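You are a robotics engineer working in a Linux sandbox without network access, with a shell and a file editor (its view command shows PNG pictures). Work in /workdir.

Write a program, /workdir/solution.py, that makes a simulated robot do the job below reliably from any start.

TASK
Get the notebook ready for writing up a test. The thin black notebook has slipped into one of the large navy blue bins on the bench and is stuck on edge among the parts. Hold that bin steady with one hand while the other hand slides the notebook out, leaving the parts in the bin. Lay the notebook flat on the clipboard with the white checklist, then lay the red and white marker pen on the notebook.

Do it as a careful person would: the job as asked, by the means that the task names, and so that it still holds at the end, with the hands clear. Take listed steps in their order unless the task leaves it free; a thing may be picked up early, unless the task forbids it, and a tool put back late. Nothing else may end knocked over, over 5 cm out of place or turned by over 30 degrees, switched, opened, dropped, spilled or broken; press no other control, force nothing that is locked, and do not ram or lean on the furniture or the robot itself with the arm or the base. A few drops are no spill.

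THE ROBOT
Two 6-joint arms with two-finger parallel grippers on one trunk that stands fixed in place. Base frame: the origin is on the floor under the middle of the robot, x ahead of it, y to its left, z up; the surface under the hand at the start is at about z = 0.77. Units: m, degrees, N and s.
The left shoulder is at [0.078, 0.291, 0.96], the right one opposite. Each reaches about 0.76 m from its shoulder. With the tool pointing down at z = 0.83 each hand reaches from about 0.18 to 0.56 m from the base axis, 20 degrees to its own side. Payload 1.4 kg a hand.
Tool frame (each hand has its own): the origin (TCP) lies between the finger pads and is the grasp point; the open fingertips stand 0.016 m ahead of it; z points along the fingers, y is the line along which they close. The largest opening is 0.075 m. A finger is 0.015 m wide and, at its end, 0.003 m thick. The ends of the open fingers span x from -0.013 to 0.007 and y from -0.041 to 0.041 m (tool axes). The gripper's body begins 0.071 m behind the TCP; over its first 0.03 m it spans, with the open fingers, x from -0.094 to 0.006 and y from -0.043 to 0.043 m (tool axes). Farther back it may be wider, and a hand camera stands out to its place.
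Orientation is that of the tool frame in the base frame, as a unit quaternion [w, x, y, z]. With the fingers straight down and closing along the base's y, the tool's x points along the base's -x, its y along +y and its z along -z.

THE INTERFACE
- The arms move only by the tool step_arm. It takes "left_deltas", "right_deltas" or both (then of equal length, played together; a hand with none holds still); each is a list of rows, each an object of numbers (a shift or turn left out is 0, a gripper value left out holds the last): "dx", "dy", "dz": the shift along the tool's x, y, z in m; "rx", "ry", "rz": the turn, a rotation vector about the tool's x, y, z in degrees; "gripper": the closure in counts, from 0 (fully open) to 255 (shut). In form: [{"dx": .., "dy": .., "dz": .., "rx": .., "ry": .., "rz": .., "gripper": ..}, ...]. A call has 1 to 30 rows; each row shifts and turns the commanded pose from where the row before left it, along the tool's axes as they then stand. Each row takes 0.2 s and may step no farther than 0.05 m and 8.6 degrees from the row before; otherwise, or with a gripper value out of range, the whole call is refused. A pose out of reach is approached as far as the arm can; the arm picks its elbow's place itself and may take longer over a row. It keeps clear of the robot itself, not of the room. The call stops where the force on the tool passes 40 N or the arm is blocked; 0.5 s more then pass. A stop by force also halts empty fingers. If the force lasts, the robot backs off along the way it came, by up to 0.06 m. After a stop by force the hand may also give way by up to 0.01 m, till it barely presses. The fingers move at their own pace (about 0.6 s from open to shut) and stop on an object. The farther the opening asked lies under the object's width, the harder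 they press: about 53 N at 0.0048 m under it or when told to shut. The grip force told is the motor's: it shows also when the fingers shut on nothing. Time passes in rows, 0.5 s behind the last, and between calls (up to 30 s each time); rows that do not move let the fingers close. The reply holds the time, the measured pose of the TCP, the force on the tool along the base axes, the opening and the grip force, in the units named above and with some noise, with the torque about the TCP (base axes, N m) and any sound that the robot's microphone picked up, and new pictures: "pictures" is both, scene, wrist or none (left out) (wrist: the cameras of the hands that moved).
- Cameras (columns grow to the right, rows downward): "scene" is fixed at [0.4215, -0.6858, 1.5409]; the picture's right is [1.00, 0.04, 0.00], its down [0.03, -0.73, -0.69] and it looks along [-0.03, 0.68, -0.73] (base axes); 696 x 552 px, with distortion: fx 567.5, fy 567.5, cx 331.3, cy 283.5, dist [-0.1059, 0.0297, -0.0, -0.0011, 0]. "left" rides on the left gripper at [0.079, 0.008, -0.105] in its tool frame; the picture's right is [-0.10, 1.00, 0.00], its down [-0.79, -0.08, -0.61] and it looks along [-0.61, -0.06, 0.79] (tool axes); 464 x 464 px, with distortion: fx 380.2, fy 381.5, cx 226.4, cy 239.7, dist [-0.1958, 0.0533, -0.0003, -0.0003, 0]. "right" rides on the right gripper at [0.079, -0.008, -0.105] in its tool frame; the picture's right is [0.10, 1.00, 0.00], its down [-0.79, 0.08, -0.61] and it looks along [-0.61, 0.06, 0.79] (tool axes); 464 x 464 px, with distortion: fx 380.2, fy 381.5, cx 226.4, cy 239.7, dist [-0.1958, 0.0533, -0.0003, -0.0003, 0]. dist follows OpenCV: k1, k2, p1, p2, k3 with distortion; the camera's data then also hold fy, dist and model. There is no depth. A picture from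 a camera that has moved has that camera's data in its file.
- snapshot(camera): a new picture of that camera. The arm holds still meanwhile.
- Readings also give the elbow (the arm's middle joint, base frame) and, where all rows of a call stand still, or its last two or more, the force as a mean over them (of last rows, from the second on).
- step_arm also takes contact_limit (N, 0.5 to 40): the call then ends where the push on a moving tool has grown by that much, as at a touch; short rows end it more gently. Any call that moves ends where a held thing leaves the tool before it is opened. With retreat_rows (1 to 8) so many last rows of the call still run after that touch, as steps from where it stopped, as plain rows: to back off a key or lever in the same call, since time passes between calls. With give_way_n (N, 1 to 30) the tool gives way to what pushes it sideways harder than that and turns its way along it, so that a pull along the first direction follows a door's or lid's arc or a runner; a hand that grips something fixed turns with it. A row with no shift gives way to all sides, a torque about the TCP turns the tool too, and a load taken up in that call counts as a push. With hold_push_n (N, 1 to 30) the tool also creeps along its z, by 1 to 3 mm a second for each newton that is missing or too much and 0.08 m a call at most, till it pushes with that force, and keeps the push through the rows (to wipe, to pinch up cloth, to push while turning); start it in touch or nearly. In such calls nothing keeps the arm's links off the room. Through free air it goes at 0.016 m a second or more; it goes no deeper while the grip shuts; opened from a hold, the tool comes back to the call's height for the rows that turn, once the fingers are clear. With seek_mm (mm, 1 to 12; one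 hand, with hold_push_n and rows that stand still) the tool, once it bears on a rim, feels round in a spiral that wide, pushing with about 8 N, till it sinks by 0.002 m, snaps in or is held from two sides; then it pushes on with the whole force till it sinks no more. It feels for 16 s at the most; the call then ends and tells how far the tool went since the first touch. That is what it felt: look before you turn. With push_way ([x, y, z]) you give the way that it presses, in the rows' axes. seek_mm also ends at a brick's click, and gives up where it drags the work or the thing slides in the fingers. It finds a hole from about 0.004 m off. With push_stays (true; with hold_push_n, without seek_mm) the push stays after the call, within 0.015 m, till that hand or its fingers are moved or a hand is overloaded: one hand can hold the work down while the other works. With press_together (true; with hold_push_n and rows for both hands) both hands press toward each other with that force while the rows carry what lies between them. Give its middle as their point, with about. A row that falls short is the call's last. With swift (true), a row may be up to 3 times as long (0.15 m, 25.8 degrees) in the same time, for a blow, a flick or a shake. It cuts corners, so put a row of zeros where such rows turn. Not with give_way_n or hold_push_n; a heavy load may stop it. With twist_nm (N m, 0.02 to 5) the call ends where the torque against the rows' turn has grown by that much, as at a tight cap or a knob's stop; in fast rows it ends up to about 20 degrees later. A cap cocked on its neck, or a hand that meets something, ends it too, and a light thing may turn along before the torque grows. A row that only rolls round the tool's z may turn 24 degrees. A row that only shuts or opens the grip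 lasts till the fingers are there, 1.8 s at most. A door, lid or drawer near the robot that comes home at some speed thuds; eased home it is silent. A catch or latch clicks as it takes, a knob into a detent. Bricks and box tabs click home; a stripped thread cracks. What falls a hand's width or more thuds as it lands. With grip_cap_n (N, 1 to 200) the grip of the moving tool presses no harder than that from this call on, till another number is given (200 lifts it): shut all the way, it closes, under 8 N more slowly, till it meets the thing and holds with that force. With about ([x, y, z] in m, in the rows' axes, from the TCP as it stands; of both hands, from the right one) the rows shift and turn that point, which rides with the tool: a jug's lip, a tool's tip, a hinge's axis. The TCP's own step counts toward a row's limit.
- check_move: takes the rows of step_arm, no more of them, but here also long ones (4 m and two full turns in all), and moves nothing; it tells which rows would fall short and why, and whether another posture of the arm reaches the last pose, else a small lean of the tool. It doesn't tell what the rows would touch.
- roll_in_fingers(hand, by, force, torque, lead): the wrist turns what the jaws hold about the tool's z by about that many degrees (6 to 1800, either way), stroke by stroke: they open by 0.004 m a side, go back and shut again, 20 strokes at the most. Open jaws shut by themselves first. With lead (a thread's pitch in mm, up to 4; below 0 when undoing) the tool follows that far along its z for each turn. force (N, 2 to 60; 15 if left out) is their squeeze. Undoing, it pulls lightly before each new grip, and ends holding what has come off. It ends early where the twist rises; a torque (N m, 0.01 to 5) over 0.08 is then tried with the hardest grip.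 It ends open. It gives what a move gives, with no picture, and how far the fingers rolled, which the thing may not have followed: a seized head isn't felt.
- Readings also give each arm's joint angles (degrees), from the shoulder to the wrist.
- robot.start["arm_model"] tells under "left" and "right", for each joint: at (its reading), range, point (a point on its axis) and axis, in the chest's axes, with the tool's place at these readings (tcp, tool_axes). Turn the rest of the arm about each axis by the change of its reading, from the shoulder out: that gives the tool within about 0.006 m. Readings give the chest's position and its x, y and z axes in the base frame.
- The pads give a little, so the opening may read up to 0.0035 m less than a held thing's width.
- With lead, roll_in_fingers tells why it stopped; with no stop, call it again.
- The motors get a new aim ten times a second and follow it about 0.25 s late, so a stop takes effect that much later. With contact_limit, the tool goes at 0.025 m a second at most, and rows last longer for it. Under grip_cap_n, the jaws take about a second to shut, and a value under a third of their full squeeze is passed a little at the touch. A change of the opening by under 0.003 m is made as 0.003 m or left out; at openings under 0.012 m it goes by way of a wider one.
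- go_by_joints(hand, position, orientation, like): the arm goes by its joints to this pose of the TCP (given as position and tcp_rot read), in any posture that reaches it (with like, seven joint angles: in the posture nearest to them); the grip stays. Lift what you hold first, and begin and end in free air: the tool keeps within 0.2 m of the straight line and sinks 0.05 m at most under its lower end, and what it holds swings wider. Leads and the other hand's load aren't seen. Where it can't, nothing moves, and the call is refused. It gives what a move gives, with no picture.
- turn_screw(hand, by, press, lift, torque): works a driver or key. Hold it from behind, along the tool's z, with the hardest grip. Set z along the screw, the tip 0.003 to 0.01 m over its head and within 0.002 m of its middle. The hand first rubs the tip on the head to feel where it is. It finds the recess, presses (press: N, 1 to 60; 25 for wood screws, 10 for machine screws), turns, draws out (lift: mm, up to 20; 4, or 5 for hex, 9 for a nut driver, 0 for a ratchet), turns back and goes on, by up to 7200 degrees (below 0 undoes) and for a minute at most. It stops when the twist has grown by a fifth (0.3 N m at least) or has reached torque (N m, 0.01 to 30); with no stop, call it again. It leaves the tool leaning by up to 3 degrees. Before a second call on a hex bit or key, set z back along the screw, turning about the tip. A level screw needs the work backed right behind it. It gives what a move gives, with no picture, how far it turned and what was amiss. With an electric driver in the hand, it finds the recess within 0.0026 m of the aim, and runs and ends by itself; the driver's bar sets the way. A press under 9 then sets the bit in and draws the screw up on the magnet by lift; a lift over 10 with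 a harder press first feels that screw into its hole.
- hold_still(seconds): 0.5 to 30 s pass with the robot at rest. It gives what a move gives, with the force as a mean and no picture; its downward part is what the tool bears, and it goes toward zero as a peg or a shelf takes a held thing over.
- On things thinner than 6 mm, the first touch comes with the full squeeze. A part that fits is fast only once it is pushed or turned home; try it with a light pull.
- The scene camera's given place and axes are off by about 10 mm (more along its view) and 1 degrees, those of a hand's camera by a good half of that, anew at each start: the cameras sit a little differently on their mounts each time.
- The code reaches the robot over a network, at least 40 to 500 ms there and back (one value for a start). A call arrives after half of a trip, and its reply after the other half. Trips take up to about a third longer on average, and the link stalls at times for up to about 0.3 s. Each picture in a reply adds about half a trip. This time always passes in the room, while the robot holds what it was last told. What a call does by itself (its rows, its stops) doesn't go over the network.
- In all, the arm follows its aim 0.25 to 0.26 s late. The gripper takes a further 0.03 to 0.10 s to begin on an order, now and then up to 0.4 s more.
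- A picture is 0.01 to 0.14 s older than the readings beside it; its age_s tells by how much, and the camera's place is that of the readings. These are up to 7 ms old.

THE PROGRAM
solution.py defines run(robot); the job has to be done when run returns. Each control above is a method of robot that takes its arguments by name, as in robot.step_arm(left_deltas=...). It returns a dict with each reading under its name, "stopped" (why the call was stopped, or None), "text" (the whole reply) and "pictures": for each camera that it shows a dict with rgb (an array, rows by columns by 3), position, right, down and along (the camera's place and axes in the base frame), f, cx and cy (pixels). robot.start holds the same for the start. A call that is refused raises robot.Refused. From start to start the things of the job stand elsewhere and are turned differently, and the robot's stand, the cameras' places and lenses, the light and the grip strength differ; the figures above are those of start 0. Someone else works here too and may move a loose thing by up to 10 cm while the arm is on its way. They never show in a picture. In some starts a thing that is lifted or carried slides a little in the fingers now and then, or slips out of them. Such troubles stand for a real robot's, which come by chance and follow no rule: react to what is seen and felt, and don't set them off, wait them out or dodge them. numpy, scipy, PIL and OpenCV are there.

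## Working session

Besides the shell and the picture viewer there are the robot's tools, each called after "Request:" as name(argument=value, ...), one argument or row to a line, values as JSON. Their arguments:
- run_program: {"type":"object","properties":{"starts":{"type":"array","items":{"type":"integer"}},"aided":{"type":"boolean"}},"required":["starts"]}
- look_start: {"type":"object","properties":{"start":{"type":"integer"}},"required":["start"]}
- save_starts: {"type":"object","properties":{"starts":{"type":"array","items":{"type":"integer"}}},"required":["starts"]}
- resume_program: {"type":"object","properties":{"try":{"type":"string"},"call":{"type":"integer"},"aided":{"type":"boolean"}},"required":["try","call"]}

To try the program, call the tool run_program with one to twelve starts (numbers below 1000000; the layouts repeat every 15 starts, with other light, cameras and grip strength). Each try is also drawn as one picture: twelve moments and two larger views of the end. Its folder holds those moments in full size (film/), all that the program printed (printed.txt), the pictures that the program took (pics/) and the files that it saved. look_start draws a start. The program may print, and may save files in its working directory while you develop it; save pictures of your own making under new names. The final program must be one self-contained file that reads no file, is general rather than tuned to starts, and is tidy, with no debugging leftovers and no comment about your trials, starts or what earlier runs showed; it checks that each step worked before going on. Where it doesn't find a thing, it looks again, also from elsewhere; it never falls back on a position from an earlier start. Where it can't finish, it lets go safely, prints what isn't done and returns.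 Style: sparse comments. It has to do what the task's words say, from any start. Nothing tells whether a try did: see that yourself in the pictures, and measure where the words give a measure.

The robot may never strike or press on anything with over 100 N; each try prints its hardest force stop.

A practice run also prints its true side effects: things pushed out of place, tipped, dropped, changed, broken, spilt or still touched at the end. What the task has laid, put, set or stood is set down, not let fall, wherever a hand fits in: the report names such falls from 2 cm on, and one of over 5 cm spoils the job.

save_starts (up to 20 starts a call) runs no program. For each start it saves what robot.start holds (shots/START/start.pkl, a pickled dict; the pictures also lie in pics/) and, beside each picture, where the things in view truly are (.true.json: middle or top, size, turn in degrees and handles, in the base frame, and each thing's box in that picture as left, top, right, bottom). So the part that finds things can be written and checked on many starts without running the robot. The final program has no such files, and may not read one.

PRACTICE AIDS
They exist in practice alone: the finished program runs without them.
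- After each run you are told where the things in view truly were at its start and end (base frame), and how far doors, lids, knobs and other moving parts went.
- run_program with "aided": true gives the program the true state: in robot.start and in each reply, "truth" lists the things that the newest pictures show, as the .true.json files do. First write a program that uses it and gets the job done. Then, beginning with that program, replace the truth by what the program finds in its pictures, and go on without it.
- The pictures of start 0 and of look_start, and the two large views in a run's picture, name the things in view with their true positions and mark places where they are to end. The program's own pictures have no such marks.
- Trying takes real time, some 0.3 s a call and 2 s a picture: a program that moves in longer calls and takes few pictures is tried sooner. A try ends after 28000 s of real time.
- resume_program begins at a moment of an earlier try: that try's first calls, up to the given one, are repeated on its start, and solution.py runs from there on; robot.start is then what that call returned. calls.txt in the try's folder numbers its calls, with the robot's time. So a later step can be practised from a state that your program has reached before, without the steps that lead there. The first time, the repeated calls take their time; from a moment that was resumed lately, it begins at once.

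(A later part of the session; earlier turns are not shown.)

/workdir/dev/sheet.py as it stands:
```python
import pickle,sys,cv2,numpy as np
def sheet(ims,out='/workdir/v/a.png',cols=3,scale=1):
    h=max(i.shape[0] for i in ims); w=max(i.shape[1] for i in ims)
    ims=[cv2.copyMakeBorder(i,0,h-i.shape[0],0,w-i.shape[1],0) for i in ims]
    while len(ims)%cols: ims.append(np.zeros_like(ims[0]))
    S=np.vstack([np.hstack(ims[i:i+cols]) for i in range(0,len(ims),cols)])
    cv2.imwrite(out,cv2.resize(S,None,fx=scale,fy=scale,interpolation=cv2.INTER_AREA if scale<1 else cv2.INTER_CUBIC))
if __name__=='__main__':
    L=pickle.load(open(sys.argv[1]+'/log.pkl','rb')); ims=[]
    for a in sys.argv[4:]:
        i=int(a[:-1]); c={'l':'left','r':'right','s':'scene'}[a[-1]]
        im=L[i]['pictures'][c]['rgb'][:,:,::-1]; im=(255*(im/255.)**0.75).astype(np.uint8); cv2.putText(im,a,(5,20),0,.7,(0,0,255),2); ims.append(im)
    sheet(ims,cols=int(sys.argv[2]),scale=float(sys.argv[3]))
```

```bash
cd /workdir && cat src/e_job.py
```

```text
# ---------------------------------------------------------------- the job

def best_of(options, complaint):
    if not options:
        raise Trouble(complaint)
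    return max(options, key=lambda option: option[0])[1]


def lowered(T, points, level):
    """T at the height where the lowest of these points is on the level."""
    return shifted(T, (level - apply(T, points)[:, 2].min()) * UP)


class Job(Bench):
    JAW, WIDE = 0.034, 0.05
    STEPS = ['take the notebook out of the bin', 'lay the notebook on the clipboard', 'lay the marker on the notebook']

    def __init__(self, robot):
        super().__init__(robot)
        self.board = self.flat = None
        self.stage = 0

    def check_grip(self, hand):
        if not hand.holds():
            raise Trouble(f'the {hand.name} hand does not hold its load')

    # -- out of the bin

    def high_side(self):
        """The notebook's pose with z up and y into the bin, and the sign along x of its raised edge."""
        T = self.book.T
        y, z = T[:3, 1] * np.sign(T[:3, 1] @ self.box.T[:3, 0]), T[:3, 2] * np.sign(T[2, 2])
        T = tool_pose(T[:3, 3], z, y)
        return T, np.sign(T[2, 0])

    def plan_hold(self, hand):
        """A grip on the side wall above the parts, in the bin's frame."""
        options = []
        for pitch, along in itertools.product((45, 40, 35, 30, 25), (0.028, 0.02)):
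            z = direction(0, pitch * DEG)
            tip = np.array([BIN_SLOPE - BIN_L / 2 + along, hand.side * (BIN_W - BIN_WALL) / 2, PART_H + 0.004])
            grip = tool_pose(tip - TIP * z, z, np.array([0.0, 1, 0]))
            ease = hand.ease(self.box.T @ grip)
            if ease > -12:
                options.append((min(ease, 12) + 0.4 * pitch + 300 * along, grip))
        return best_of(options, 'the bin is out of reach')

    def plan_pinch(self, hand):
        """A grip on the raised front corner, in the notebook's frame, with the most room round the hand."""
        book, high = self.high_side()
        theirs, options = cKDTree(apply(self.other(hand).pose, self.other(hand).outline())), []
        for angle, up in itertools.product(np.arange(15, 70, 5) * DEG, (1, -1)):
            T = book @ tool_pose((high * (BOOK[0] / 2 - 0.014), 0.02 - BOOK[1] / 2, 0), direction(np.pi / 2 + high * angle), up * UP)
            P = apply(T, hand.outline(self.JAW))
            room = min(self.room(P, PART_H - 0.01), 0.3 * theirs.query(P)[0].min())
            ease = hand.ease(backed(T, 0.12), T) if room > 0 else -90
            if ease > -12:
                options.append((room + 0.0002 * min(ease, 10), inv(self.book.T) @ T))
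        return best_of(options, 'the notebook is out of reach')

    def plan_exit(self, taker, holder):
        """The straight way out that keeps the notebook off the parts under it, the walls and the other hand."""
        book, grip = self.high_side()[0], taker.pose
        steps = np.linspace(0, 1, 9)
        P, mine = apply(book, BOOK_POINTS), apply(grip, np.vstack(hand_parts(BOOK[2])))
        theirs = apply(holder.pose, holder.outline())
        tree, options = cKDTree(theirs), []
        for way in unit(grid(np.linspace(-1.1, -0.2, 7), np.linspace(-0.6, 0.6, 9), [0.75])) @ self.box.T[:3, :3].T:
            shift = way * (TABLE + BIN_H + 0.012 - P[:, 2].min()) / way[2]
            walls = np.array([self.room(P + s * shift, 0) for s in steps])
            hand = [min(book_clearance(shifted(book, s * shift), theirs).min(), tree.query(mine + s * shift)[0].min()) for s in steps]
            gaps = np.r_[(walls[1:] - min(walls[0], 0)) / np.minimum(3 * steps[1:], 1), hand, 0.1 * way @ book[:3, 2]]
            options.append((gaps.min(), shift))
        for gap, shift in sorted(options, key=lambda option: -option[0]):
            if gap > -0.002 and taker.ease(shifted(grip, shift / 2), shifted(grip, shift)) > -5:
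                return shift
        raise Trouble('there is no clear way out of the bin')

    def close_in(self, hand, thing, grip, distances):
        """Brings the half-open jaws to a grip on the thing, looking twice on the way."""
        self.travel(hand, hand.reach(shifted(backed(thing.T @ grip, distances[0]), 0.005 * UP)))
        for distance in (distances[1], 0):
            view = self.look(hand)
            if not view.sure or (thing is self.book and agreement(view, self.things(), thing)[0] < 0.45):
                raise Trouble('the bin or the notebook is not where it was')
            if not distance:
                hand.open(self.JAW)
            hand.slide(backed(thing.T @ grip, distance), 0.03 if distance else 0.02)
        hand.settle(thing.T @ grip)

    def hold_bin(self, hand):
        self.close_in(hand, self.box, self.plan_hold(hand), (0.1, 0.05))
        hand.shut(30)
        if not 0.001 < hand.width < BIN_WALL + 0.004:
            raise Trouble('the hand missed the wall of the bin')
        self.box.cov, self.book.cov = self.SHIFTY, self.book.cov + self.SHIFTY / 2

    def take_out_book(self):
        book, high = self.high_side()
        taker = self.hands[int(high * book[:3, 0] @ self.box.T[:3, 1] < 0)]
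        holder = self.other(taker)
        self.park(taker)
        self.hold_bin(holder)
        grip = self.plan_pinch(taker)
        self.close_in(taker, self.book, grip, (0.12, 0.06))
        start, way = taker.pose, self.plan_exit(taker, holder)
        taker.shut(200)
        taker.load, taker.held = BOOK, inv(start) @ self.high_side()[0]
        self.check_grip(taker)
        try:
            taker.slide(shifted(taker.pose, way), 0.015)
        except Trouble:
            if taker.holds():
                taker.slide(start, give=0.03)
                taker.open(self.JAW, 2)
            raise
        self.book, self.box.cov, self.stage = None, self.SHIFTY, 1
        self.check_grip(taker)
        self.travel(taker, taker.reach(shifted(self.plan_laying(taker), 0.1 * UP)), 0.02)
        self.withdraw(holder)
        self.look(holder)
        self.park(holder)

    # -- onto the clipboard

    def view_board(self, hand=None):
        """Finds the clipboard, and the notebook if it lies flat near it; gives the view from above."""
        for _ in range(4):
            view = None if self.board is None else self.peer(hand or self.nearer(self.board[:3, 3]), self.board[:3, 3], 88, 0.35)
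            seen, self.flat = (find_clipboard(view), find_flat_book(view)) if view else (None, None)
            if seen is None:
                seen = self.scan(find_clipboard, self.row_point(-0.2, 0, 0) if self.board is None else self.board[:3, 3], hand)
            elif apart(seen, self.board) < 0.05:
                self.board = seen
                return view
            if seen is None:
                break
            self.board = seen
        raise Trouble('the clipboard was not found')

    def leaving(self, T, width, share):
        """The tool's pose as the lower finger, steepening, is drawn out from under the notebook."""
        ahead = unit(T[:3, 2] * [1, 1, 0])
        tip = np.array([0, -np.sign(T[2, 1]) * (width / 2 + 0.003), TIP])
        R = turn(min(2 * share, 1) * 33 * DEG * np.cross(UP, ahead)) @ T[:3, :3]
        return pose(np.r_[(apply(T, tip) - 0.07 * share * ahead)[:2], PAPER + 0.003] - R @ tip, R)

    def plan_laying(self, hand):
        """The tool's pose with the notebook's far corner just over the checklist."""
        options, load, parts = [], hand.load_points(), np.vstack(hand_parts(OPEN))
        for angle, aside in itertools.product(np.arange(0, 360, 10) * DEG, (0, -0.02, 0.02)):
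            flat = self.board @ pose((aside, -0.008, 0), turn(angle * UP))
            T = flat @ inv(hand.held)
            T = pose(R=turn(17 * DEG * np.cross(UP, T[:3, 2])) @ T[:3, :3])
            T = lowered(shifted(T, flat[:3, 3] - apply(T, load).mean(0)), load, PAPER + 0.001)
            path = [T, self.leaving(T, OPEN, 1), shifted(T, 0.1 * UP)]
            ease = hand.ease(*path)
            if ease > -5:
                room = min(self.room(np.vstack([apply(P, parts), hand.limbs(hand.reach(P), P)])) for P in path)
                if room > 0.008:
                    options.append((min(ease, 10) + 400 * min(room, 0.035) - 150 * abs(aside) - 3 * abs(np.sin(angle)), T))
        return best_of(options, 'the clipboard is out of reach')

    def lay_book(self, hand):
        for attempt in range(3):
            board, lay = self.board, self.plan_laying(hand)
            self.park(self.other(hand))
            self.travel(hand, hand.reach(shifted(lay, 0.1 * UP)), 0.02)
            self.look(hand)
            hand.slide(shifted(lay, 0.04 * UP), 0.04)
            seen = find_clipboard(self.look(hand))
            if (seen is not None and apart(seen, board) < 0.03) or (attempt and apart(board, before) < 0.015):
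                break
            hand.slide(shifted(lay, 0.1 * UP), 0.04)
            before = board
            self.view_board(hand)
        else:
            raise Trouble('the clipboard keeps moving')
        self.check_grip(hand)
        hand.slide(lay)
        hand.settle(lay)
        hand.open(0.06, 5)
        for share in np.linspace(0, 1, 6):
            hand.slide(self.leaving(lay, 0.06, share), 0.03)
        hand.slide(shifted(hand.pose, 0.1 * UP), 0.05, 0.02, 0.03)
        hand.open()

    def book_is_laid(self):
        if self.flat is None:
            return False
        corners = apply(inv(self.board) @ self.flat, BOOK_POINTS)[:, :2]
        return (corners.min(0) > [-0.125, -0.17]).all() and (corners.max(0) < [0.125, 0.125]).all()

    # -- the marker

    def level_at(self, T):
        """Height of what lies under this place."""
        for base, half, level in ((self.flat, BOOK[:2] / 2, PAPER + BOOK[2] + 0.001), (self.board, [0.115, 0.16], PAPER)):
            if (np.abs(apply(inv(base), T[:3, 3])[:2]) < half).all():
                return level
        return TABLE

    def spot_marker(self, view):
        for level in (TABLE, PAPER + BOOK[2]):
            seen = find_marker(view, level)
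            if seen is not None:
                return find_marker(view, self.level_at(seen))

    def marker_is_laid(self, marker):
        return marker is not None and (np.abs(apply(inv(self.flat), marker[:3, 3])[:2]) < BOOK[:2] / 2 - [0.015, 0.03]).all()

    def over(self, T, height=0.075):
        """A pose above T from which the hand's camera shows all that is under the fingers."""
        return shifted(T, height * UP + 0.025 * unit(T[:3, 0] * [1, 1, 0]))

    def plan_taking(self, marker):
        """The hand and pose for taking the marker that are easiest there and over the notebook."""
        options = []
        for hand, sense, lean, roll in itertools.product(self.hands, (0, np.pi), (0, 10, -10, 20, -20), (0, 10, -10)):
            down = marker @ pose(R=turn(sense * UP) @ np.diag([-1, 1, -1]) @ turn([0, lean * DEG, 0]) @ turn([roll * DEG, 0, 0]))
            T = lowered(down, hand.outline(MARKER[1]), self.level_at(marker) + 0.002)
            ease = hand.ease(T, self.over(T)) if self.room(apply(T, hand.outline(self.WIDE))) > 0.008 else -90
            if ease > -8:
                options.append((min(ease, 8) - 0.2 * abs(lean) - 0.5 * abs(roll), hand, T))
        options = sorted(options, key=lambda option: -option[0])[:6]
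        return best_of([(merit + 0.5 * more, (hand, T)) for merit, hand, T in options
                        for more, _ in self.placings(hand, inv(T) @ marker)], 'the marker is out of reach')

    def placings(self, hand, held):
        """Poses of the tool that lay the held marker along the notebook, each with its merit."""
        options, fingers = [], np.vstack(hand_parts(0.028)[:2])
        for roll, skew, sense in itertools.product((0, 8, -8, 16, -16), (0, 20, -20), (90, 270)):
            cost = 0.5 * abs(roll) + 0.1 * abs(skew)
            if 8 - cost > max([merit for merit, _ in options], default=-99):
                T = self.flat @ pose((0, 0, (BOOK[2] + MARKER[2]) / 2 + 0.003), turn((sense + skew) * DEG * UP) @ turn([roll * DEG, 0, 0])) @ inv(held)
                T = max(T, lowered(T, fingers, PAPER + BOOK[2] + 0.003), key=lambda P: P[2, 3])
                ease = hand.ease(T, shifted(T, 0.06 * UP))
                if ease > -12:
                    options.append((min(ease, 8) - cost, T))
        return options

    def take_marker(self, marker):
        if marker is None:
            hint = find_marker(self.scene())
            marker = self.scan(self.spot_marker, (self.flat if hint is None else hint)[:3, 3])
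        for _ in range(4):
            if marker is None:
                raise Trouble('the marker was not found')
            hand, grip = self.plan_taking(marker)
            self.park(self.other(hand))
            self.travel(hand, hand.reach(self.over(grip)), floor=0.04)
            seen = self.spot_marker(self.look(hand))
            if seen is not None and apart(seen, marker) < 0.012 and seen[:3, 0] @ marker[:3, 0] > np.cos(10 * DEG):
                break
            marker = self.scan(self.spot_marker, marker[:3, 3]) if seen is None else seen
        else:
            raise Trouble('the marker keeps moving')
        grip = seen @ inv(marker) @ grip
        hand.open(self.WIDE)
        hand.slide(shifted(grip, 0.03 * UP), 0.03)
        hand.slide(grip, 0.015)
        hand.settle(grip)
        hand.shut(25)
        hand.load, hand.held = MARKER, inv(grip) @ seen
        self.check_grip(hand)
        hand.slide(shifted(grip, 0.06 * UP), 0.03, 0.015, 0.02)

    def lay_marker(self, hand):
        self.park(self.other(hand))
        for _ in range(4):
            T = best_of(self.placings(hand, hand.held), 'the notebook is out of reach')
            view_from = max((self.over(T, 0.11), shifted(T, 0.08 * UP)), key=lambda P: min(hand.ease(P), 0))
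            self.travel(hand, hand.reach(view_from), 0.02, 0.02)
            seen = find_flat_book(self.look(hand))
            if seen is None:
                self.view_board(hand)
                if self.flat is None:
                    raise Trouble('the notebook is not on the clipboard')
            moved, self.flat = (1, self.flat) if seen is None else (apart(seen, self.flat), seen)
            if moved < 0.015:
                break
        T = best_of(self.placings(hand, hand.held), 'the notebook is out of reach')
        self.travel(hand, hand.reach(shifted(T, 0.05 * UP)), 0.02, 0.02)
        self.check_grip(hand)
        hand.slide(T)
        hand.settle(T)
        hand.open(0.032, 3)
        hand.slide(shifted(T, 0.06 * UP), 0.03, 0.01, 0.02)
        hand.open()

    # -- the whole

    def withdraw(self, hand):
        """Backs away from whatever is near; a hand that carries nothing opens."""
        if not hand.holds() and hand.width < self.JAW - 0.004:
            hand.open(self.JAW, 2)
        if self.gauge(hand, hand.q)(hand.q) < 0.015:
            ways = [backed(hand.pose, 0.09), shifted(hand.pose, 0.09 * UP)][::1 if hand.load is None else -1]
            hand.slide(next((T for T in ways if hand.joints(T, hand.q) is not None), hand.pose), 0.03, give=0.03)
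        if hand.load is None:
            hand.open()

    def advance(self):
        """Looks at how things stand and takes the next step; True once all is done."""
        for hand in self.hands:
            if hand.holds():
                return (self.lay_book if hand.load is BOOK else self.lay_marker)(hand)
        if not self.bins:
            self.map_bins()
        view = self.view_board()
        if self.book_is_laid():
            self.stage, marker = 2, self.spot_marker(view)
            return self.marker_is_laid(marker) or self.take_marker(marker)
        if self.flat is None and self.search_bins():
            self.stage = 0
            return self.take_out_book()
        self.stage = min(self.stage, 1)
        raise Trouble('the notebook was not found in a bin')

    def clear(self, *steps):
        """Runs each step for both hands, the higher hand first, whatever happens to the others."""
        for step, hand in itertools.product(steps, sorted(self.hands, key=lambda h: -h.pose[2, 3])):
            try:
                step(hand)
            except (Trouble, self.robot.Refused) as trouble:
                print('Trouble:', trouble)

    def put_down(self, hand):
        if hand.holds():
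            try:
                hand.slide(lowered(hand.pose, hand.outline(), PAPER))
            finally:
                hand.open(self.WIDE, 4)

    def work(self):
        troubles = 0
        for _ in range(30):
            try:
                if self.advance():
                    self.stage = len(self.STEPS)
                    break
            except (Trouble, self.robot.Refused) as trouble:
                print('Trouble:', trouble)
                troubles += 1
                if troubles > MAX_TROUBLES:
                    break
                self.clear(self.withdraw, lambda hand: hand.holds() or self.park(hand))
                if not any(hand.holds() for hand in self.hands):
                    self.bins, self.book = [], None
        self.clear(self.put_down, self.withdraw, self.park)
        print('Not done: ' + '; '.join(self.STEPS[self.stage:]) if self.STEPS[self.stage:] else 'Done.')


MAX_TROUBLES = 3


def run(robot):
    Job(robot).work()
```

```bash
cd /workdir && cat src/b_find.py; cat dev/wrap.py; cat dev/dbg.py; cat dev/core.py; ls dev runs
```

```text
# ---------------------------------------------------------------- finding things

class Plan:
    """The bench seen from straight above, at height z."""
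    CORNER, CELL, SIZE = np.array([0.1, -0.6]), 0.0015, (800, 560)

    def __init__(self, view, z):
        cells = np.dstack(np.meshgrid(*map(np.arange, self.SIZE[::-1])))
        self.view, self.uv = view, view.project(np.dstack([self.place(cells), np.full(self.SIZE, z)]))
        self.free = (self.of(view.free) > 0.99).astype(np.float32)

    def of(self, image):
        return sample(image, self.uv)

    def place(self, cells):
        return self.CORNER + self.CELL * np.asarray(cells)

    def layers(self, blur, *images):
        return cv2.GaussianBlur((np.dstack([*images, self.free]) * self.free[..., None]).astype(np.float32), (0, 0), blur)

    def under(self, layers, poses, points, least=0.6):
        """Each layer's mean under the visible points of a pattern, for many poses (x, y, heading); less if few are visible."""
        z = (poses[:, 0] + 1j * poses[:, 1])[:, None] + np.exp(1j * poses[:, 2:3]) * (points[:, 0] + 1j * points[:, 1])
        means = sample(layers, (np.dstack([z.real, z.imag]) - self.CORNER) / self.CELL).mean(1)
        return means[:, :-1] / np.maximum(means[:, -1:], least)

    def seeds(self, mask, anchor, n):
        """Random poses that put the pattern's anchor point on the mask."""
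        cells = np.argwhere(mask)[:, ::-1]
        heading = RANDOM.uniform(-np.pi, np.pi, n)
        arm = np.exp(1j * heading) * complex(*anchor)
        return np.c_[self.place(cells[RANDOM.integers(len(cells), size=n)]) - np.c_[arm.real, arm.imag], heading]


def disc(size):
    return cv2.getStructuringElement(cv2.MORPH_ELLIPSE, (size, size))


def find_row(view):
    """Middle, direction away from the robot, and length of the row of navy bins."""
    plan = Plan(view, TABLE + 0.06)
    mask = cv2.morphologyEx((plan.of(view.navy) * plan.free > 0.9).astype(np.uint8), cv2.MORPH_OPEN, disc(5))
    n, labels, stats, _ = cv2.connectedComponentsWithStats(cv2.morphologyEx(mask, cv2.MORPH_CLOSE, disc(25)))
    if n < 2 or stats[1:, 4].max() * plan.CELL ** 2 < 0.01:
        return None
    points = plan.place(np.argwhere(labels == 1 + stats[1:, 4].argmax())[:, ::-1])
    middle, size, angle = cv2.minAreaRect(points.astype(np.float32))
    away = direction(angle * DEG + (np.pi / 2 if size[0] > size[1] else 0))
    return np.r_[middle, TABLE], away * np.sign(away[:2] @ middle), max(size)


def find_bins(view):
    """Likely poses of the navy bins whose white front label is wholly in view; a bin may come twice."""
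    for level in (0.35, 0.1):
        other = cv2.morphologyEx((view.navy < level).astype(np.uint8), cv2.MORPH_OPEN, disc(5))
        _, labels, stats, _ = cv2.connectedComponentsWithStats(other, connectivity=4)
        for k in np.flatnonzero((stats[:, 4] > 120) & (stats[:, 4] < 15000)):
            mask = (labels == k).astype(np.uint8)
            ring = cv2.dilate(mask, disc(7)) > mask
            contour = max(cv2.findContours(mask, cv2.RETR_EXTERNAL, cv2.CHAIN_APPROX_NONE)[0], key=len)
            if view.free[ring].min() < 1 or cv2.contourArea(contour) < 0.85 * cv2.contourArea(cv2.convexHull(contour)):
                continue
            outline = view.on_level(contour[:, 0], TABLE + 0.0215)
            middle, size, angle = cv2.minAreaRect(outline[:, :2].astype(np.float32))
            away = direction(angle * DEG + (np.pi / 2 if size[0] > size[1] else 0))
            facing = away[:2] @ unit(middle - view.T[:2, 3])
            lighter = np.median(view.light[mask > 0]) - np.median(view.light[ring])
            if 0.045 < max(size) < 0.085 and min(size) < 0.06 and lighter > 0.2 and abs(facing) > 0.4:
                away *= np.sign(facing)
                yield flat_pose(*(middle + away[:2] * BIN_L / 2), heading_of(away), TABLE)


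def book_evidence(view, R, centre, hidden):
    """How well white page edges and an outline against navy fit the picture, for many poses of the notebook."""
    def look(local):
        P = centre[:, None] + local @ np.swapaxes(R, 1, 2)
        uv = view.project(P)
        seen = (sample(view.free, uv) > 0.99) & (np.linalg.norm(P - view.T[:3, 3], axis=2) < sample(hidden, uv / 4) + 0.01)
        return (*np.moveaxis(sample(view.channels, uv), -1, 0), seen)

    eye = np.einsum('nij,ni->nj', R, view.T[:3, 3] - centre)
    face, total = np.sign(eye[:, None, 2:]) * UP * BOOK[2] / 2, np.zeros(len(R))
    for axis, side in itertools.product((0, 1), (1, -1)):
        line, out = np.zeros((round(BOOK[1 - axis] / 0.009), 3)), 0.005 * side * np.eye(3)[axis]
        line[:, axis], line[:, 1 - axis] = side * BOOK[axis] / 2, np.linspace(-0.47, 0.47, len(line)) * BOOK[1 - axis]
        (light, navy, _, seen), (above, *_), (below, *_) = (look(line + [0, 0, z]) for z in (0, 0.0075, -0.0075))
        ridge = np.clip(light - above, -0.3, 0.5) + np.clip(light - below, -0.3, 0.5) - 0.3 - navy
        shown = np.clip(4 * (side * eye[:, axis] - BOOK[axis] / 2) / np.linalg.norm(eye, axis=1), 0, 1)
        (_, _, outer, _), (_, _, inner, inside) = look(line + face + out), look(line + face - out)
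        total += (ridge * seen).sum(1) * shown + (np.clip(outer - inner, -0.3, 0.3) * inside).sum(1) * (1 - shown)
    _, _, blue, seen = look(box_points(-BOOK * [0.44, 0.46, 0], BOOK * [0.44, 0.46, 0], 0.022))
    return total - (np.clip(3 * blue - 1.5, 0, 1) * seen).sum(1) * np.sqrt(np.abs(unit(eye)[:, 2]))


def find_book_in(box, views, bins, tries=1):
    """The likeliest pose of a notebook that stands on this bin's floor, and the evidence for it."""
    hidden = []
    for view in views:
        h, w = view.free.shape
        depth, colour = cast(bins, view.T[:3, 3], view.rays(4 * grid(np.arange(h // 4), np.arange(w // 4))[:, ::-1]))
        hidden.append(depth.reshape(h // 4, w // 4).astype(np.float32))
    corners = grid(*np.c_[-BOOK, BOOK] / 2)

    def place(x):
        R = turn(x[:, 2:3] * UP) @ turn(x[:, 3:4] * [0, 1, 0]) @ turn(x[:, 4:5] * [1, 0, 0]) @ turn(-np.pi / 2 * UP)
        reach = corners @ np.swapaxes(R, 1, 2)
        centre = np.c_[x[:, :2], x[:, 5] + 0.004 - reach[..., 2].min(1)]
        return R, centre, centre[:, None] + reach

    def poking(x):
        P = place(x)[2]
        return np.maximum(np.abs(P[..., :2]) - [BIN_L / 2, BIN_W / 2], 0).sum(2).clip(0, np.maximum(
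            np.where(P[..., 0] < -BIN_L / 2, BIN_LIP, BIN_H) - P[..., 2], 0)).max(1) + np.abs(x[:, 5] - 0.008).clip(0.008) - 0.008

    def score(x):
        R, centre, _ = place(x)
        return sum(book_evidence(v, box.T[:3, :3] @ R, apply(box.T, centre), h) for v, h in zip(views, hidden)) - 1000 * poking(x)

    def search():
        seeds = RANDOM.uniform([-0.06, -0.05, -0.25, -1.2, -1.57, 0], [0.04, 0.05, 0.25, 1.2, 1.57, 0.012], (30000, 6))
        return maximise(score, seeds[poking(seeds) < 0.004][:5000], np.array([0.012, 0.006, 0.08, 0.12, 0.12, 0.004]), 7, 700, 20)

    x, value = max((search() for _ in range(tries)), key=lambda found: found[1])
    R, centre, _ = place(x[None])
    return box.T @ pose(centre[0], R[0]), value / len(views)


def find_flat_book(view):
    """Pose of a black notebook that lies on something light, or None."""
    plan = Plan(view, PAPER + BOOK[2])
    dark = np.clip((np.percentile(view.light, 90) - plan.of(view.light) - 0.7) / 0.25, -1, 1)
    red = plan.of(view.red)
    plain = 1 - np.maximum(np.clip(3 * plan.of(view.blue) - 1, 0, 1), red)
    maps = plan.layers(1.5, np.minimum(dark, 2 * plain - 1) * (1 - red), dark * plain)
    half = BOOK[:2] / 2
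    inside = box_points(0.005 - half, half - 0.005, 0.008)
    inside = inside[(np.abs(inside) > half - 0.016).any(1)]
    around = box_points(-0.008 - half, half + 0.008, 0.007)
    around = around[(np.abs(around) > half + 0.002).any(1)]
    core = cv2.erode((maps[..., 0] > 0.5).astype(np.uint8), disc(15))
    if not core.any():
        return None
    score = lambda x: plan.under(maps, x, inside)[:, 0] - plan.under(maps, x, around)[:, 1]
    x, value = maximise(score, plan.seeds(cv2.dilate(core, disc(41)), (0, 0), 12000), np.array([0.012, 0.012, 0.2]))
    return flat_pose(*x, PAPER + BOOK[2] / 2) if value > 1.5 else None


def find_clipboard(view):
    """Pose of the clipboard (y toward its clip) from the checklist's print and the clip, or None."""
    view, book = copy.deepcopy(view), find_flat_book(view)
    if book is not None:
        view.block(apply(book, BOOK_POINTS), 6)
    plan = Plan(view, PAPER)
    light, white = plan.of(view.light), np.percentile(view.light, 90)
    ground = cv2.morphologyEx(light, cv2.MORPH_CLOSE, disc(7))
    paper = cv2.erode(((ground > white - 0.55) * plan.free * (plan.of(view.red) < 0.5)).astype(np.uint8), disc(5))
    ink = np.clip((ground - light - 0.03) / 0.08, 0, 1) * paper
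    solid = np.clip((white - light - 0.3) / 0.3, 0, 1) * (1 - np.maximum(plan.of(view.navy), plan.of(view.red)))
    rows = 0.074 - 0.01555 * np.arange(14)
    text = np.vstack([grid([-0.085, -0.079, -0.067, -0.06, -0.053, -0.046, -0.039], rows), box_points((-0.084, 0.099), (0.002, 0.105), 0.006)])
    gaps = np.vstack([grid([-0.082, -0.067, -0.056, -0.045], np.r_[rows + 0.0078, rows[-1] - 0.0078, rows[-1] - 0.016]),
                      grid([-0.094, 0.015, 0.04, 0.07], rows), grid(np.arange(-0.08, 0.01, 0.012), [0.089])])
    clip = box_points((-0.042, 0.125), (0.042, 0.145), 0.01)
    if ink.sum() < 150:
        return None

    def scorer(blur):
        maps = plan.layers(blur, ink, solid)
        return lambda x: (plan.under(maps, x, text) @ [1, -0.2] - plan.under(maps, x, gaps) @ [0.8, 0.3]
                          + 0.12 * plan.under(maps, x, clip)[:, 1])

    rough = maximise(scorer(2.5), plan.seeds(ink > 0.5, (-0.055, 0), 8000), np.array([0.012, 0.012, 0.12]))[0]
    shifts = np.arange(-6, 7)[:, None] * 0.01555 / 2 * np.r_[-np.sin(rough[2]), np.cos(rough[2]), 0]
    seeds = (rough + shifts[:, None] + RANDOM.normal(size=(1, 150, 3)) * [0.003, 0.003, 0.04]).reshape(-1, 3)
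    x, value = maximise(scorer(0.8), seeds, np.array([0.002, 0.002, 0.02]), 4)
    return flat_pose(*x, PAPER) if value > 0.38 else None


def find_marker(view, level=TABLE):
    """Pose of the marker (x toward its cap) if it lies on this level, or None."""
    z = level + MARKER[2] / 2
    plan = Plan(view, z)
    red = plan.of(view.red) * plan.free
    pale = np.clip((plan.of(view.light) - np.percentile(view.light, 90) + 0.9) / 0.3, 0, 1)
    end = MARKER[0] / 2
    cap, tail = box_points((end - 0.044, -0.005), (end - 0.003, 0.005), 0.004), box_points((0.002 - end, -0.004), (0.008 - end, 0.004), 0.003)
    barrel = box_points((0.018 - end, -0.003), (end - 0.056, 0.003), 0.006)
    around = box_points((-end - 0.008, -0.016), (end + 0.008, 0.016), 0.004)
    around = around[(np.abs(around) > [end + 0.003, 0.013]).any(1)]
    if (red > 0.7).sum() < 60:
        return None
    maps = plan.layers(1.5, red, pale)
    parts = ((cap, [1, 0]), (tail, [1, 0]), (barrel, [-1, 1]), (around, [-1, 0]))
    marks = lambda x: [plan.under(maps, x, points, 1) @ weights for points, weights in parts]
    x, _ = maximise(lambda x: np.dot([1.5, 1, 0.7, 3], marks(x)), plan.seeds(red > 0.7, (end - 0.024, 0), 6000), np.array([0.005, 0.005, 0.08]))
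    return flat_pose(*x, z) if (np.ravel(marks(x[None])) > [0.6, 0.35, 0.45, -0.25]).all() else None




# dev logging
import pickle as _pickle, traceback as _tb
np.set_printoptions(precision=4, suppress=True, linewidth=170)
_run, _LOG, _LOOKS = run, [], []
class _Spy:
    def __init__(s, robot): s._r = robot; s.start = robot.start; s.Refused = robot.Refused; _LOG.append(dict(robot.start, call='start'))
    def __getattr__(s, name):
        def f(**kw):
            r = getattr(s._r, name)(**kw)
            import sys
            fr, st = sys._getframe(1), []
            while fr and fr.f_code.co_name != 'run':
                if fr.f_code.co_name not in ('_dlook', 'work', 'advance', 'call') and fr.f_code.co_name[0] != '<': st.append(fr.f_code.co_name)
                fr = fr.f_back
            _LOG.append(dict(r, call=name, kw=kw, stack=st[::-1]))
            if r.get('stopped') or 'sound' in r.get('text', '') or 'out of reach' in r.get('text', ''): print('#', len(_LOG) - 1, '/'.join(st[::-1]), [l[:90] for l in r['text'].split('\n') if 'sound' in l or 'out of reach' in l])
            return r
        return f
_look = Bench.look
def _dlook(self, hand, again=True):
    before = hand.pose
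    v = _look(self, hand, again)
    if _LOOKS and _LOOKS[-1]['i'] == len(_LOG) - 1: return v
    th = self.things()
    a = agreement(v, th) if th else (0, 0)
    d = offset(hand.pose, before)
    _LOOKS.append(dict(i=len(_LOG) - 1, hand=hand.name, T=v.T, free=v.free > .5, things=[(t.shape is BOOK_SHAPE, t.T) for t in th], sure=v.sure, pose=hand.pose, mount=hand.mount, stack=_LOG[-1]['stack'], agree=a, d=d, again=again))
    if VERBOSE: print('look', len(_LOG) - 1, hand.name[0], _LOG[-1]['stack'][:2], v.sure, round(a[0], 2), a[1], (d[:3] * 1e3).round().astype(int), round(np.linalg.norm(d[3:]) / DEG, 1), len(self.bins), (round(agreement(v, th, self.book)[0], 2), (inv(self.box.T) @ self.book.T)[:3, 3].round(3)) if self.book else '')
    return v
Bench.look = _dlook
def run(robot):
    try: _run(_Spy(robot))
    except Exception: print(_tb.format_exc()[-500:])
    finally: _pickle.dump(_LOG, open('log.pkl', 'wb')); _pickle.dump(_LOOKS, open('looks.pkl', 'wb')); print('calls', len(_LOG), 'time', [r['time_s'] for r in _LOG if 'time_s' in r][-1])
import pickle,cv2,numpy as np,sys,json
from sheet import sheet
import core as M
np.set_printoptions(precision=4,suppress=True,linewidth=170)
def load(run): return pickle.load(open(f'/workdir/runs/{run}/log.pkl','rb'))
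def overlay(view,things,txt='',k=1):
    im=(255*(np.clip(view.rgb[:,:,::-1],0,255)/255.)**0.75).astype(np.uint8); im=np.ascontiguousarray(im)
    im[view.free<.5]=im[view.free<.5]//2+np.uint8([0,40,40])
    im=cv2.resize(im,None,fx=k,fy=k,interpolation=cv2.INTER_CUBIC)
    if things:
      o,P,n,bn=M.visible_edges(view,things); uv=view.project(P)
      if len(P):
        miss,found=view.match(P,n,bn,3)
        for p,m,f in zip(uv,miss,found): cv2.circle(im,tuple((((p+.5)*k-.5)*16).astype(int)),20,(0,255,0) if f and abs(m)<2 else (0,0,255),-1,cv2.LINE_AA,4)
    cv2.putText(im,txt,(5,20),0,.6,(0,0,255),2); return im
class Replay:
    def __init__(s,L): s.L=L; s.start=L[0]; s.i=0
    def snapshot(s,camera): return s.L[s.i]
class End(Exception): pass
class Tape:
    """returns the logged replies in order"""
    Refused=RuntimeError
    def __init__(s,L,stop=None): s.L=L; s.start=L[0]; s.i=0; s.stop=stop or len(L)-1
    def __getattr__(s,name):
        def f(**kw):
            if s.i>=s.stop: raise End
            s.i+=1; assert s.L[s.i]['call']==name,(s.i,name,s.L[s.i]['call']); return s.L[s.i]
        return f
def replay(run,stop=None):
    """the run's own program up to a call, then turned into the current classes"""
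    src=open(f'/workdir/runs/{run}/solution.py').read().split('# dev logging')[0]; ns={}; exec(src,ns); ns['print']=lambda *a,**k:None
    j=ns['Job'](Tape(load(run),stop))
    try: j.work()
    except (End,ns['Trouble']) as e: print('ended',repr(e),j.robot.i)
    j.__class__=M.Job
    for h in j.hands: h.__class__=M.Hand; h.arm.__class__=M.Arm
    for t in j.things(): t.__class__=M.Thing; t.shape=M.BIN_SHAPE if t.shape is ns['BIN_SHAPE'] else M.BOOK_SHAPE
    return j
import glob
exec(''.join(open(f).read() for f in sorted(glob.glob('/workdir/src/[a-y]_*.py'))))
dev:
Tb.npy
cal.pkl
calls.py
core.py
dbg.py
e1.py
e2.py
e3.py
err.pkl
explore_head.py
good1.py
kin.py
lk.py
looks.py
sheet.py
t1.py
t10.py
t11.py
t12.py
t13.py
t14.py
t15.py
t16.py
t17.py
t18.py
t19.py
t2.py
t20.py
t21.py
t22.py
t23.py
t24.py
t25.py
t26.py
t27.py
t28.py
t29.py
t3.py
t30.py
t4.py
t5.py
t6.py
t7.py
t8.py
t9.py
vis.py
wrap.py
zoom.py

runs:
002_start4
003_start4
004_start1
005_start12
005_start6
005_start9
006_start0
007_start0
008_start0
009_start0
010_start1
010_start10
010_start11
010_start13
010_start14
010_start2
010_start3
010_start5
010_start7
010_start8
011_start1
011_start3
012_start3
013_start1
013_start13
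013_start3
013_start5
```

```bash
cd /workdir && cat dev/looks.py dev/lk.py dev/calls.py dev/t30.py; ls runs/013*; cat runs/013_start3/printed.txt | cut -c1-220 | tail -60
```

```text
"""looks.py run cols scale [indices]: registered views with overlays; other pictures plain"""
from dbg import *
run=sys.argv[1]; L=load(run); K={k['i']:k for k in pickle.load(open(f'/workdir/runs/{run}/looks.pkl','rb'))}
idx=[int(a) for a in sys.argv[4:]] or [i for i,r in enumerate(L) if i and r.get('pictures')]
ims=[]
for i in idx:
    if i in K:
        k=K[i]; v=M.View(L[i]['pictures'][k['hand']]); v.T=k['T']; v.free=k['free'].astype(np.float32)
        ims.append(overlay(v,[M.Thing(M.BOOK_SHAPE if b else M.BIN_SHAPE,T,None) for b,T in k['things']],f"{i}{k['hand'][0]} {k['sure']} {k['stack'][0]}"))
    else:
        for c,p in L[i]['pictures'].items(): ims.append(cv2.resize(overlay(M.View(p),[],f'{i}{c[0]}'),(464,464*p['rgb'].shape[0]//p['rgb'].shape[1])))
sheet(ims,cols=int(sys.argv[2]),scale=float(sys.argv[3]))
from dbg import *
for run in sys.argv[1:]:
    K=pickle.load(open(f'/workdir/runs/{run}/looks.pkl','rb'))
    print(run,' | '.join(f"{k['i']}{k['hand'][0]} {'' if k['sure'] else 'X '}{k['agree'][0]:.2f}/{k['agree'][1]} {np.linalg.norm(k['d'][:3])*1e3:.0f}mm b{sum(not b for b,_ in k['things'])}" for k in K))
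from dbg import *
L=load(sys.argv[1])
for i in range(int(sys.argv[2]),min(len(L),int(sys.argv[3])+1)):
    r=L[i]; kw=r.get('kw',{}); h='left' if 'left_deltas' in kw else 'right' if 'right_deltas' in kw else None
    if h: print(i,h[0],'/'.join(r['stack'])[-34:],len(kw[h+'_deltas']),np.round(r[h+'_position'],3),'F',np.round(r[h+'_contact_force']).astype(int),'w',r[h+'_grip_width'],np.round(r[h+'_joint angles']).astype(int)[[0,1,3,4,5,6]],r['stopped'] or '')
    else: print(i,r['call'],kw.get('camera',''))
from dbg import *
from core import *
import time
j=replay('009_start0',50); l,r=j.hands
j.board=flat_pose(.355,-.168,-26*DEG,PAPER); r.held=j.in_hand; r.load=BOOK; l.load=None
for h in j.hands: h.mean[:]=0; print(h.pose_at(j.PARKED)[:3,3])
load_,parts=r.load_points(),np.vstack(hand_parts(OPEN))
t0=time.time(); best=j.plan_laying(r); print(time.time()-t0,best[:3,3],heading_of(best[:,2])/DEG)
for angle, aside in itertools.product(np.arange(0, 360, 10) * DEG, (0, -0.02)):
    flat = j.board @ pose((aside, -0.008, 0), turn(angle * UP)); T = flat @ inv(r.held)
    T = pose(R=turn(17 * DEG * np.cross(UP, T[:3, 2])) @ T[:3, :3]); T = lowered(shifted(T, flat[:3, 3] - apply(T, load_).mean(0)), load_, PAPER + 0.001)
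    path = [T, j.leaving(T, OPEN, 1), shifted(T, 0.1 * UP)]; e=r.ease(*path)
    if e>-20: print(round(angle/DEG),aside,'head',round(heading_of(T[:,2])/DEG),'ease',round(e),[(r.reach(P)/DEG).round().astype(int) for P in path],'hand',[round(j.room(apply(P,parts)),3) for P in path],'limb',[round(j.room(r.limbs(r.reach(P),P)),3) for P in path],round(r.limbs(r.reach(T),T)[:,2].min()-TABLE,3))
runs/013_start1:
calls.txt
film
film.png
log.pkl
looks.pkl
pics
printed.txt
solution.py

runs/013_start13:
calls.txt
film
film.png
log.pkl
looks.pkl
pics
printed.txt
solution.py

runs/013_start3:
calls.txt
film
film.png
log.pkl
looks.pkl
pics
printed.txt
solution.py

runs/013_start5:
calls.txt
film
film.png
log.pkl
looks.pkl
pics
printed.txt
solution.py
Trouble: the right hand cannot reach [ 0.36  -0.243  0.924]
Trouble: the right hand cannot reach [ 0.36  -0.243  0.924]
Trouble: the right hand cannot reach [ 0.36  -0.243  0.924]
Trouble: the right hand cannot reach [ 0.36  -0.243  0.924]
Trouble: the right hand is held up
Not done: lay the notebook on the clipboard; lay the marker on the notebook
calls 119 time 209.0
```

```bash
cd /workdir/dev && python3 calls.py 013_start3 50 119; python3 lk.py 013_start3
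```

```text
50 l ook/hold_bin/close_in/slide/follow 3 [0.671 0.141 0.884] F [-12   3   0] w 0.0337 [13 50 70  7 83 -6] 
51 l ook/hold_bin/close_in/slide/follow 4 [0.685 0.134 0.874] F [-6  3  0] w 0.0337 [14 55 63  9 84 -6] 
52 l ook/hold_bin/close_in/slide/follow 6 [0.697 0.128 0.864] F [-8  2  1] w 0.0337 [14 59 57 11 85 -6] 
53 l ok/hold_bin/close_in/settle/follow 1 [0.699 0.126 0.864] F [-7  2  1] w 0.0337 [14 60 56 11 85 -5] 
54 l ok/hold_bin/close_in/settle/follow 1 [0.698 0.126 0.863] F [ 8 -2 -1] w 0.0337 [14 60 56 11 84 -5] 
55 l ok/hold_bin/close_in/settle/follow 1 [0.696 0.128 0.862] F [ 9 -2 -1] w 0.0337 [14 60 56 11 84 -5] 
56 l ok/hold_bin/close_in/settle/follow 1 [0.697 0.128 0.861] F [ 6 -2  1] w 0.0337 [14 60 56 11 84 -5] 
57 l take_out_book/hold_bin/shut 3 [0.696 0.127 0.861] F [ 6 -1  0] w 0.0026 [14 59 57 11 84 -5] 
58 r ke_out_book/close_in/travel/follow 20 [0.536 0.06  0.97 ] F [0 1 0] w 0.0749 [35 34 78 19 98 80] 
59 r ake_out_book/close_in/look/picture 5 [0.536 0.061 0.971] F [-2 -2  0] w 0.0749 [35 34 78 19 98 80] 
60 snapshot right
61 r ake_out_book/close_in/slide/follow 3 [0.552 0.063 0.957] F [-6 -3 -1] w 0.0749 [34 38 75 18 97 80] 
62 r ake_out_book/close_in/slide/follow 3 [0.569 0.069 0.946] F [-6 -5  0] w 0.0749 [34 42 72 16 97 79] 
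63 r ake_out_book/close_in/slide/follow 3 [0.586 0.073 0.934] F [-10  -6  -1] w 0.0749 [33 47 67 16 97 79] 
64 r ake_out_book/close_in/look/picture 5 [0.586 0.073 0.934] F [-6 -3  0] w 0.0749 [33 47 67 16 97 79] 
65 snapshot right
66 r take_out_book/close_in/open 2 [0.586 0.073 0.934] F [-6 -3  0] w 0.0343 [33 47 67 16 97 79] 
67 r ake_out_book/close_in/slide/follow 2 [0.596 0.077 0.922] F [-12  -8  -1] w 0.0343 [33 51 63 17 97 79] 
68 r ake_out_book/close_in/slide/follow 2 [0.608 0.079 0.914] F [3 3 0] w 0.0343 [33 54 58 17 96 78] 
69 r ake_out_book/close_in/slide/follow 2 [0.617 0.083 0.902] F [-12  -8   0] w 0.0343 [32 58 54 17 96 78] 
70 r ake_out_book/close_in/slide/follow 2 [0.628 0.087 0.892] F [-13  -9   0] w 0.0343 [32 62 48 19 96 78] 
71 r take_out_book/shut 3 [0.628 0.087 0.892] F [-3 -1  0] w 0.0125 [32 62 48 20 96 78] 
72 r take_out_book/slide/follow 2 [0.619 0.086 0.895] F [ 3  1 -1] w 0.0125 [33 60 52 18 96 78] 
73 r take_out_book/slide/follow 3 [0.607 0.082 0.907] F [ 5  2 -1] w 0.0125 [33 55 57 18 97 78] 
74 r take_out_book/slide/follow 3 [0.598 0.081 0.917] F [ 8  5 -1] w 0.0125 [33 52 60 18 97 79] 
75 r take_out_book/slide/follow 3 [0.586 0.081 0.929] F [ 8  6 -1] w 0.0125 [34 49 65 17 98 79] 
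76 r take_out_book/slide/follow 2 [0.58  0.079 0.941] F [ 8  5 -1] w 0.0125 [34 46 66 18 98 79] 
77 r take_out_book/slide/follow 2 [0.566 0.076 0.948] F [ 7  4 -1] w 0.0125 [35 43 70 18 98 80] 
78 r take_out_book/slide/follow 2 [0.557 0.076 0.957] F [ 6  4 -1] w 0.0125 [36 40 73 17 99 80] 
79 r take_out_book/slide/follow 2 [0.55  0.076 0.972] F [ 7  5 -2] w 0.0125 [36 38 73 18 99 80] 
80 r take_out_book/slide/follow 2 [0.537 0.074 0.979] F [8 4 0] w 0.0125 [37 35 76 19 99 81] 
81 r take_out_book/slide/follow 2 [0.529 0.073 0.99 ] F [ 8  4 -1] w 0.0125 [ 37  33  77  20 100  81] 
82 r take_out_book/slide/follow 2 [0.518 0.07  0.999] F [ 3  0 -2] w 0.0125 [ 38  30  79  21 100  82] 
83 r take_out_book/travel/follow 12 [0.299 0.021 0.96 ] F [ 5  4 -2] w 0.0125 [ 34   6 122  10  52  52] 
84 r take_out_book/travel/follow 14 [ 0.313 -0.229  0.933] F [ 2 -1 -2] w 0.0125 [-23  -9 160 -15  22  41] 
85 l take_out_book/withdraw/open 3 [0.696 0.126 0.864] F [ 1  0 -1] w 0.0337 [14 59 56 11 84 -5] 
86 l ake_out_book/withdraw/slide/follow 7 [0.681 0.134 0.873] F [11 -3  0] w 0.0337 [14 54 64 10 84 -6] 
87 l ake_out_book/withdraw/slide/follow 5 [0.664 0.142 0.891] F [ 4 -2 -2] w 0.0337 [13 48 71  8 83 -6] 
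88 l ake_out_book/withdraw/slide/follow 3 [0.647 0.151 0.904] F [ 7 -2  0] w 0.0337 [13 42 78  7 83 -6] 
89 l ake_out_book/withdraw/slide/follow 3 [0.632 0.159 0.917] F [ 6 -2  0] w 0.0337 [12 38 82  7 82 -6] 
90 l take_out_book/withdraw/open 2 [0.632 0.16  0.917] F [ 5 -2  0] w 0.0749 [12 38 82  7 82 -6] 
91 l take_out_book/look/picture 5 [0.632 0.16  0.917] F [ 5 -2 -1] w 0.0749 [12 38 82  7 82 -6] 
92 snapshot left
93 l take_out_book/park/travel/follow 20 [0.251 0.41  1.013] F [ 1  2 -1] w 0.0749 [-30 -15 110  70  90   0] 
94 r lay_book/travel/follow 1 [ 0.313 -0.231  0.932] F [-3  2  1] w 0.0125 [-24  -8 160 -16  22  41] 
95 r lay_book/look/picture 5 [ 0.313 -0.231  0.932] F [-1  1  0] w 0.0125 [-24  -7 160 -16  22  41] 
96 snapshot right
97 r lay_book/slide/follow 4 [ 0.313 -0.231  0.905] F [-1  0  1] w 0.0125 [-24   2 163 -29  21  42] 
98 r lay_book/slide/follow 5 [ 0.313 -0.23   0.871] F [-2 -2  2] w 0.0125 [-24  14 164 -43  21  40] 
99 r lay_book/look/picture 5 [ 0.313 -0.23   0.872] F [ 0 -2  1] w 0.0125 [-24  14 164 -43  21  40] 
100 snapshot right
101 r lay_book/slide/follow 5 [ 0.314 -0.23   0.902] F [ 0 -3 -5] w 0.0125 [-23   2 163 -31  22  40] 
102 r lay_book/slide/follow 4 [ 0.311 -0.228  0.932] F [ 1  0 -5] w 0.0125 [-23  -8 160 -16  22  40] 
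103 r book/view_board/peer/travel/follow 14 [0.194 0.012 1.205] F [ 0 -1 -7] w 0.0125 [ 43 -24 108  31  53  83] 
104 r book/view_board/peer/travel/follow 12 [ 0.186 -0.056  1.01 ] F [-1  1 -2] w 0.0125 [ 65  -2  98  80 108  91] 
105 r _book/view_board/peer/look/picture 5 [ 0.186 -0.056  1.01 ] F [ 0 -2 -3] w 0.0125 [ 65  -2  98  80 108  91] 
106 snapshot right
107 l clear/withdraw/open 2 [0.25  0.411 1.012] F [0 0 1] w 0.0749 [-30 -15 110  70  90   0] 
108 l clear/withdraw/open 2 [0.25  0.411 1.012] F [2 1 1] w 0.0749 [-30 -15 110  70  90   0] 
109 l clear/withdraw/open 2 [0.25  0.411 1.012] F [ 1  1 -1] w 0.0749 [-30 -15 110  70  90   0] 
110 r clear/put_down/slide/follow 3 [ 0.186 -0.055  0.991] F [ 1  2 -1] w 0.0125 [ 65  -2 103  76 108  91] 
111 r clear/put_down/slide/follow 3 [ 0.186 -0.056  0.972] F [1 4 0] w 0.0125 [ 65  -3 108  71 108  91] 
112 r clear/put_down/slide/follow 3 [ 0.185 -0.055  0.949] F [ 0 -2 -2] w 0.0125 [ 65  -2 112  66 108  91] 
113 r clear/put_down/slide/follow 3 [ 0.186 -0.055  0.942] F [0 0 8] w 0.0125 [ 65  -2 114  64 108  90] 
114 r clear/put_down/slide/follow 4 [ 0.203 -0.06   0.918] F [ 4 -5 12] w 0.0129 [ 64  -2 120  57 112  90] 
115 r clear/put_down/open 5 [ 0.188 -0.058  0.9  ] F [ 0 -1  1] w 0.0498 [ 65   0 121  56 109  91] 
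116 l clear/withdraw/open 2 [0.25  0.411 1.012] F [2 1 1] w 0.0749 [-30 -15 110  70  90   0] 
117 r clear/withdraw/open 2 [ 0.187 -0.058  0.9  ] F [ 0 -1  1] w 0.0746 [ 65   0 121  56 109  91] 
118 r clear/park/travel/follow 14 [ 0.252 -0.409  1.012] F [ 0  1 -2] w 0.0746 [-29 -15 110  70  90   0] 
013_start3 6r 0.82/263 9mm b3 | 9r 1.00/239 9mm b4 | 12r 1.00/161 7mm b4 | 15r 1.00/153 1mm b4 | 19l 0.97/240 29mm b5 | 22l 0.96/150 7mm b5 | 27r 0.95/176 5mm b5 | 30r 0.96/154 3mm b5 | 35l 0.99/209 3mm b5 | 38l 0.98/121 6mm b5 | 41l 0.94/209 4mm b5 | 44l 0.92/119 2mm b5 | 48l 0.91/142 5mm b5 | 60r 0.92/257 8mm b5 | 65r 0.93/198 2mm b5 | 92l 0.93/46 0mm b5 | 96r 1.00/216 2mm b5 | 100r 0.99/181 2mm b5 | 106r 0.99/278 2mm b5
```

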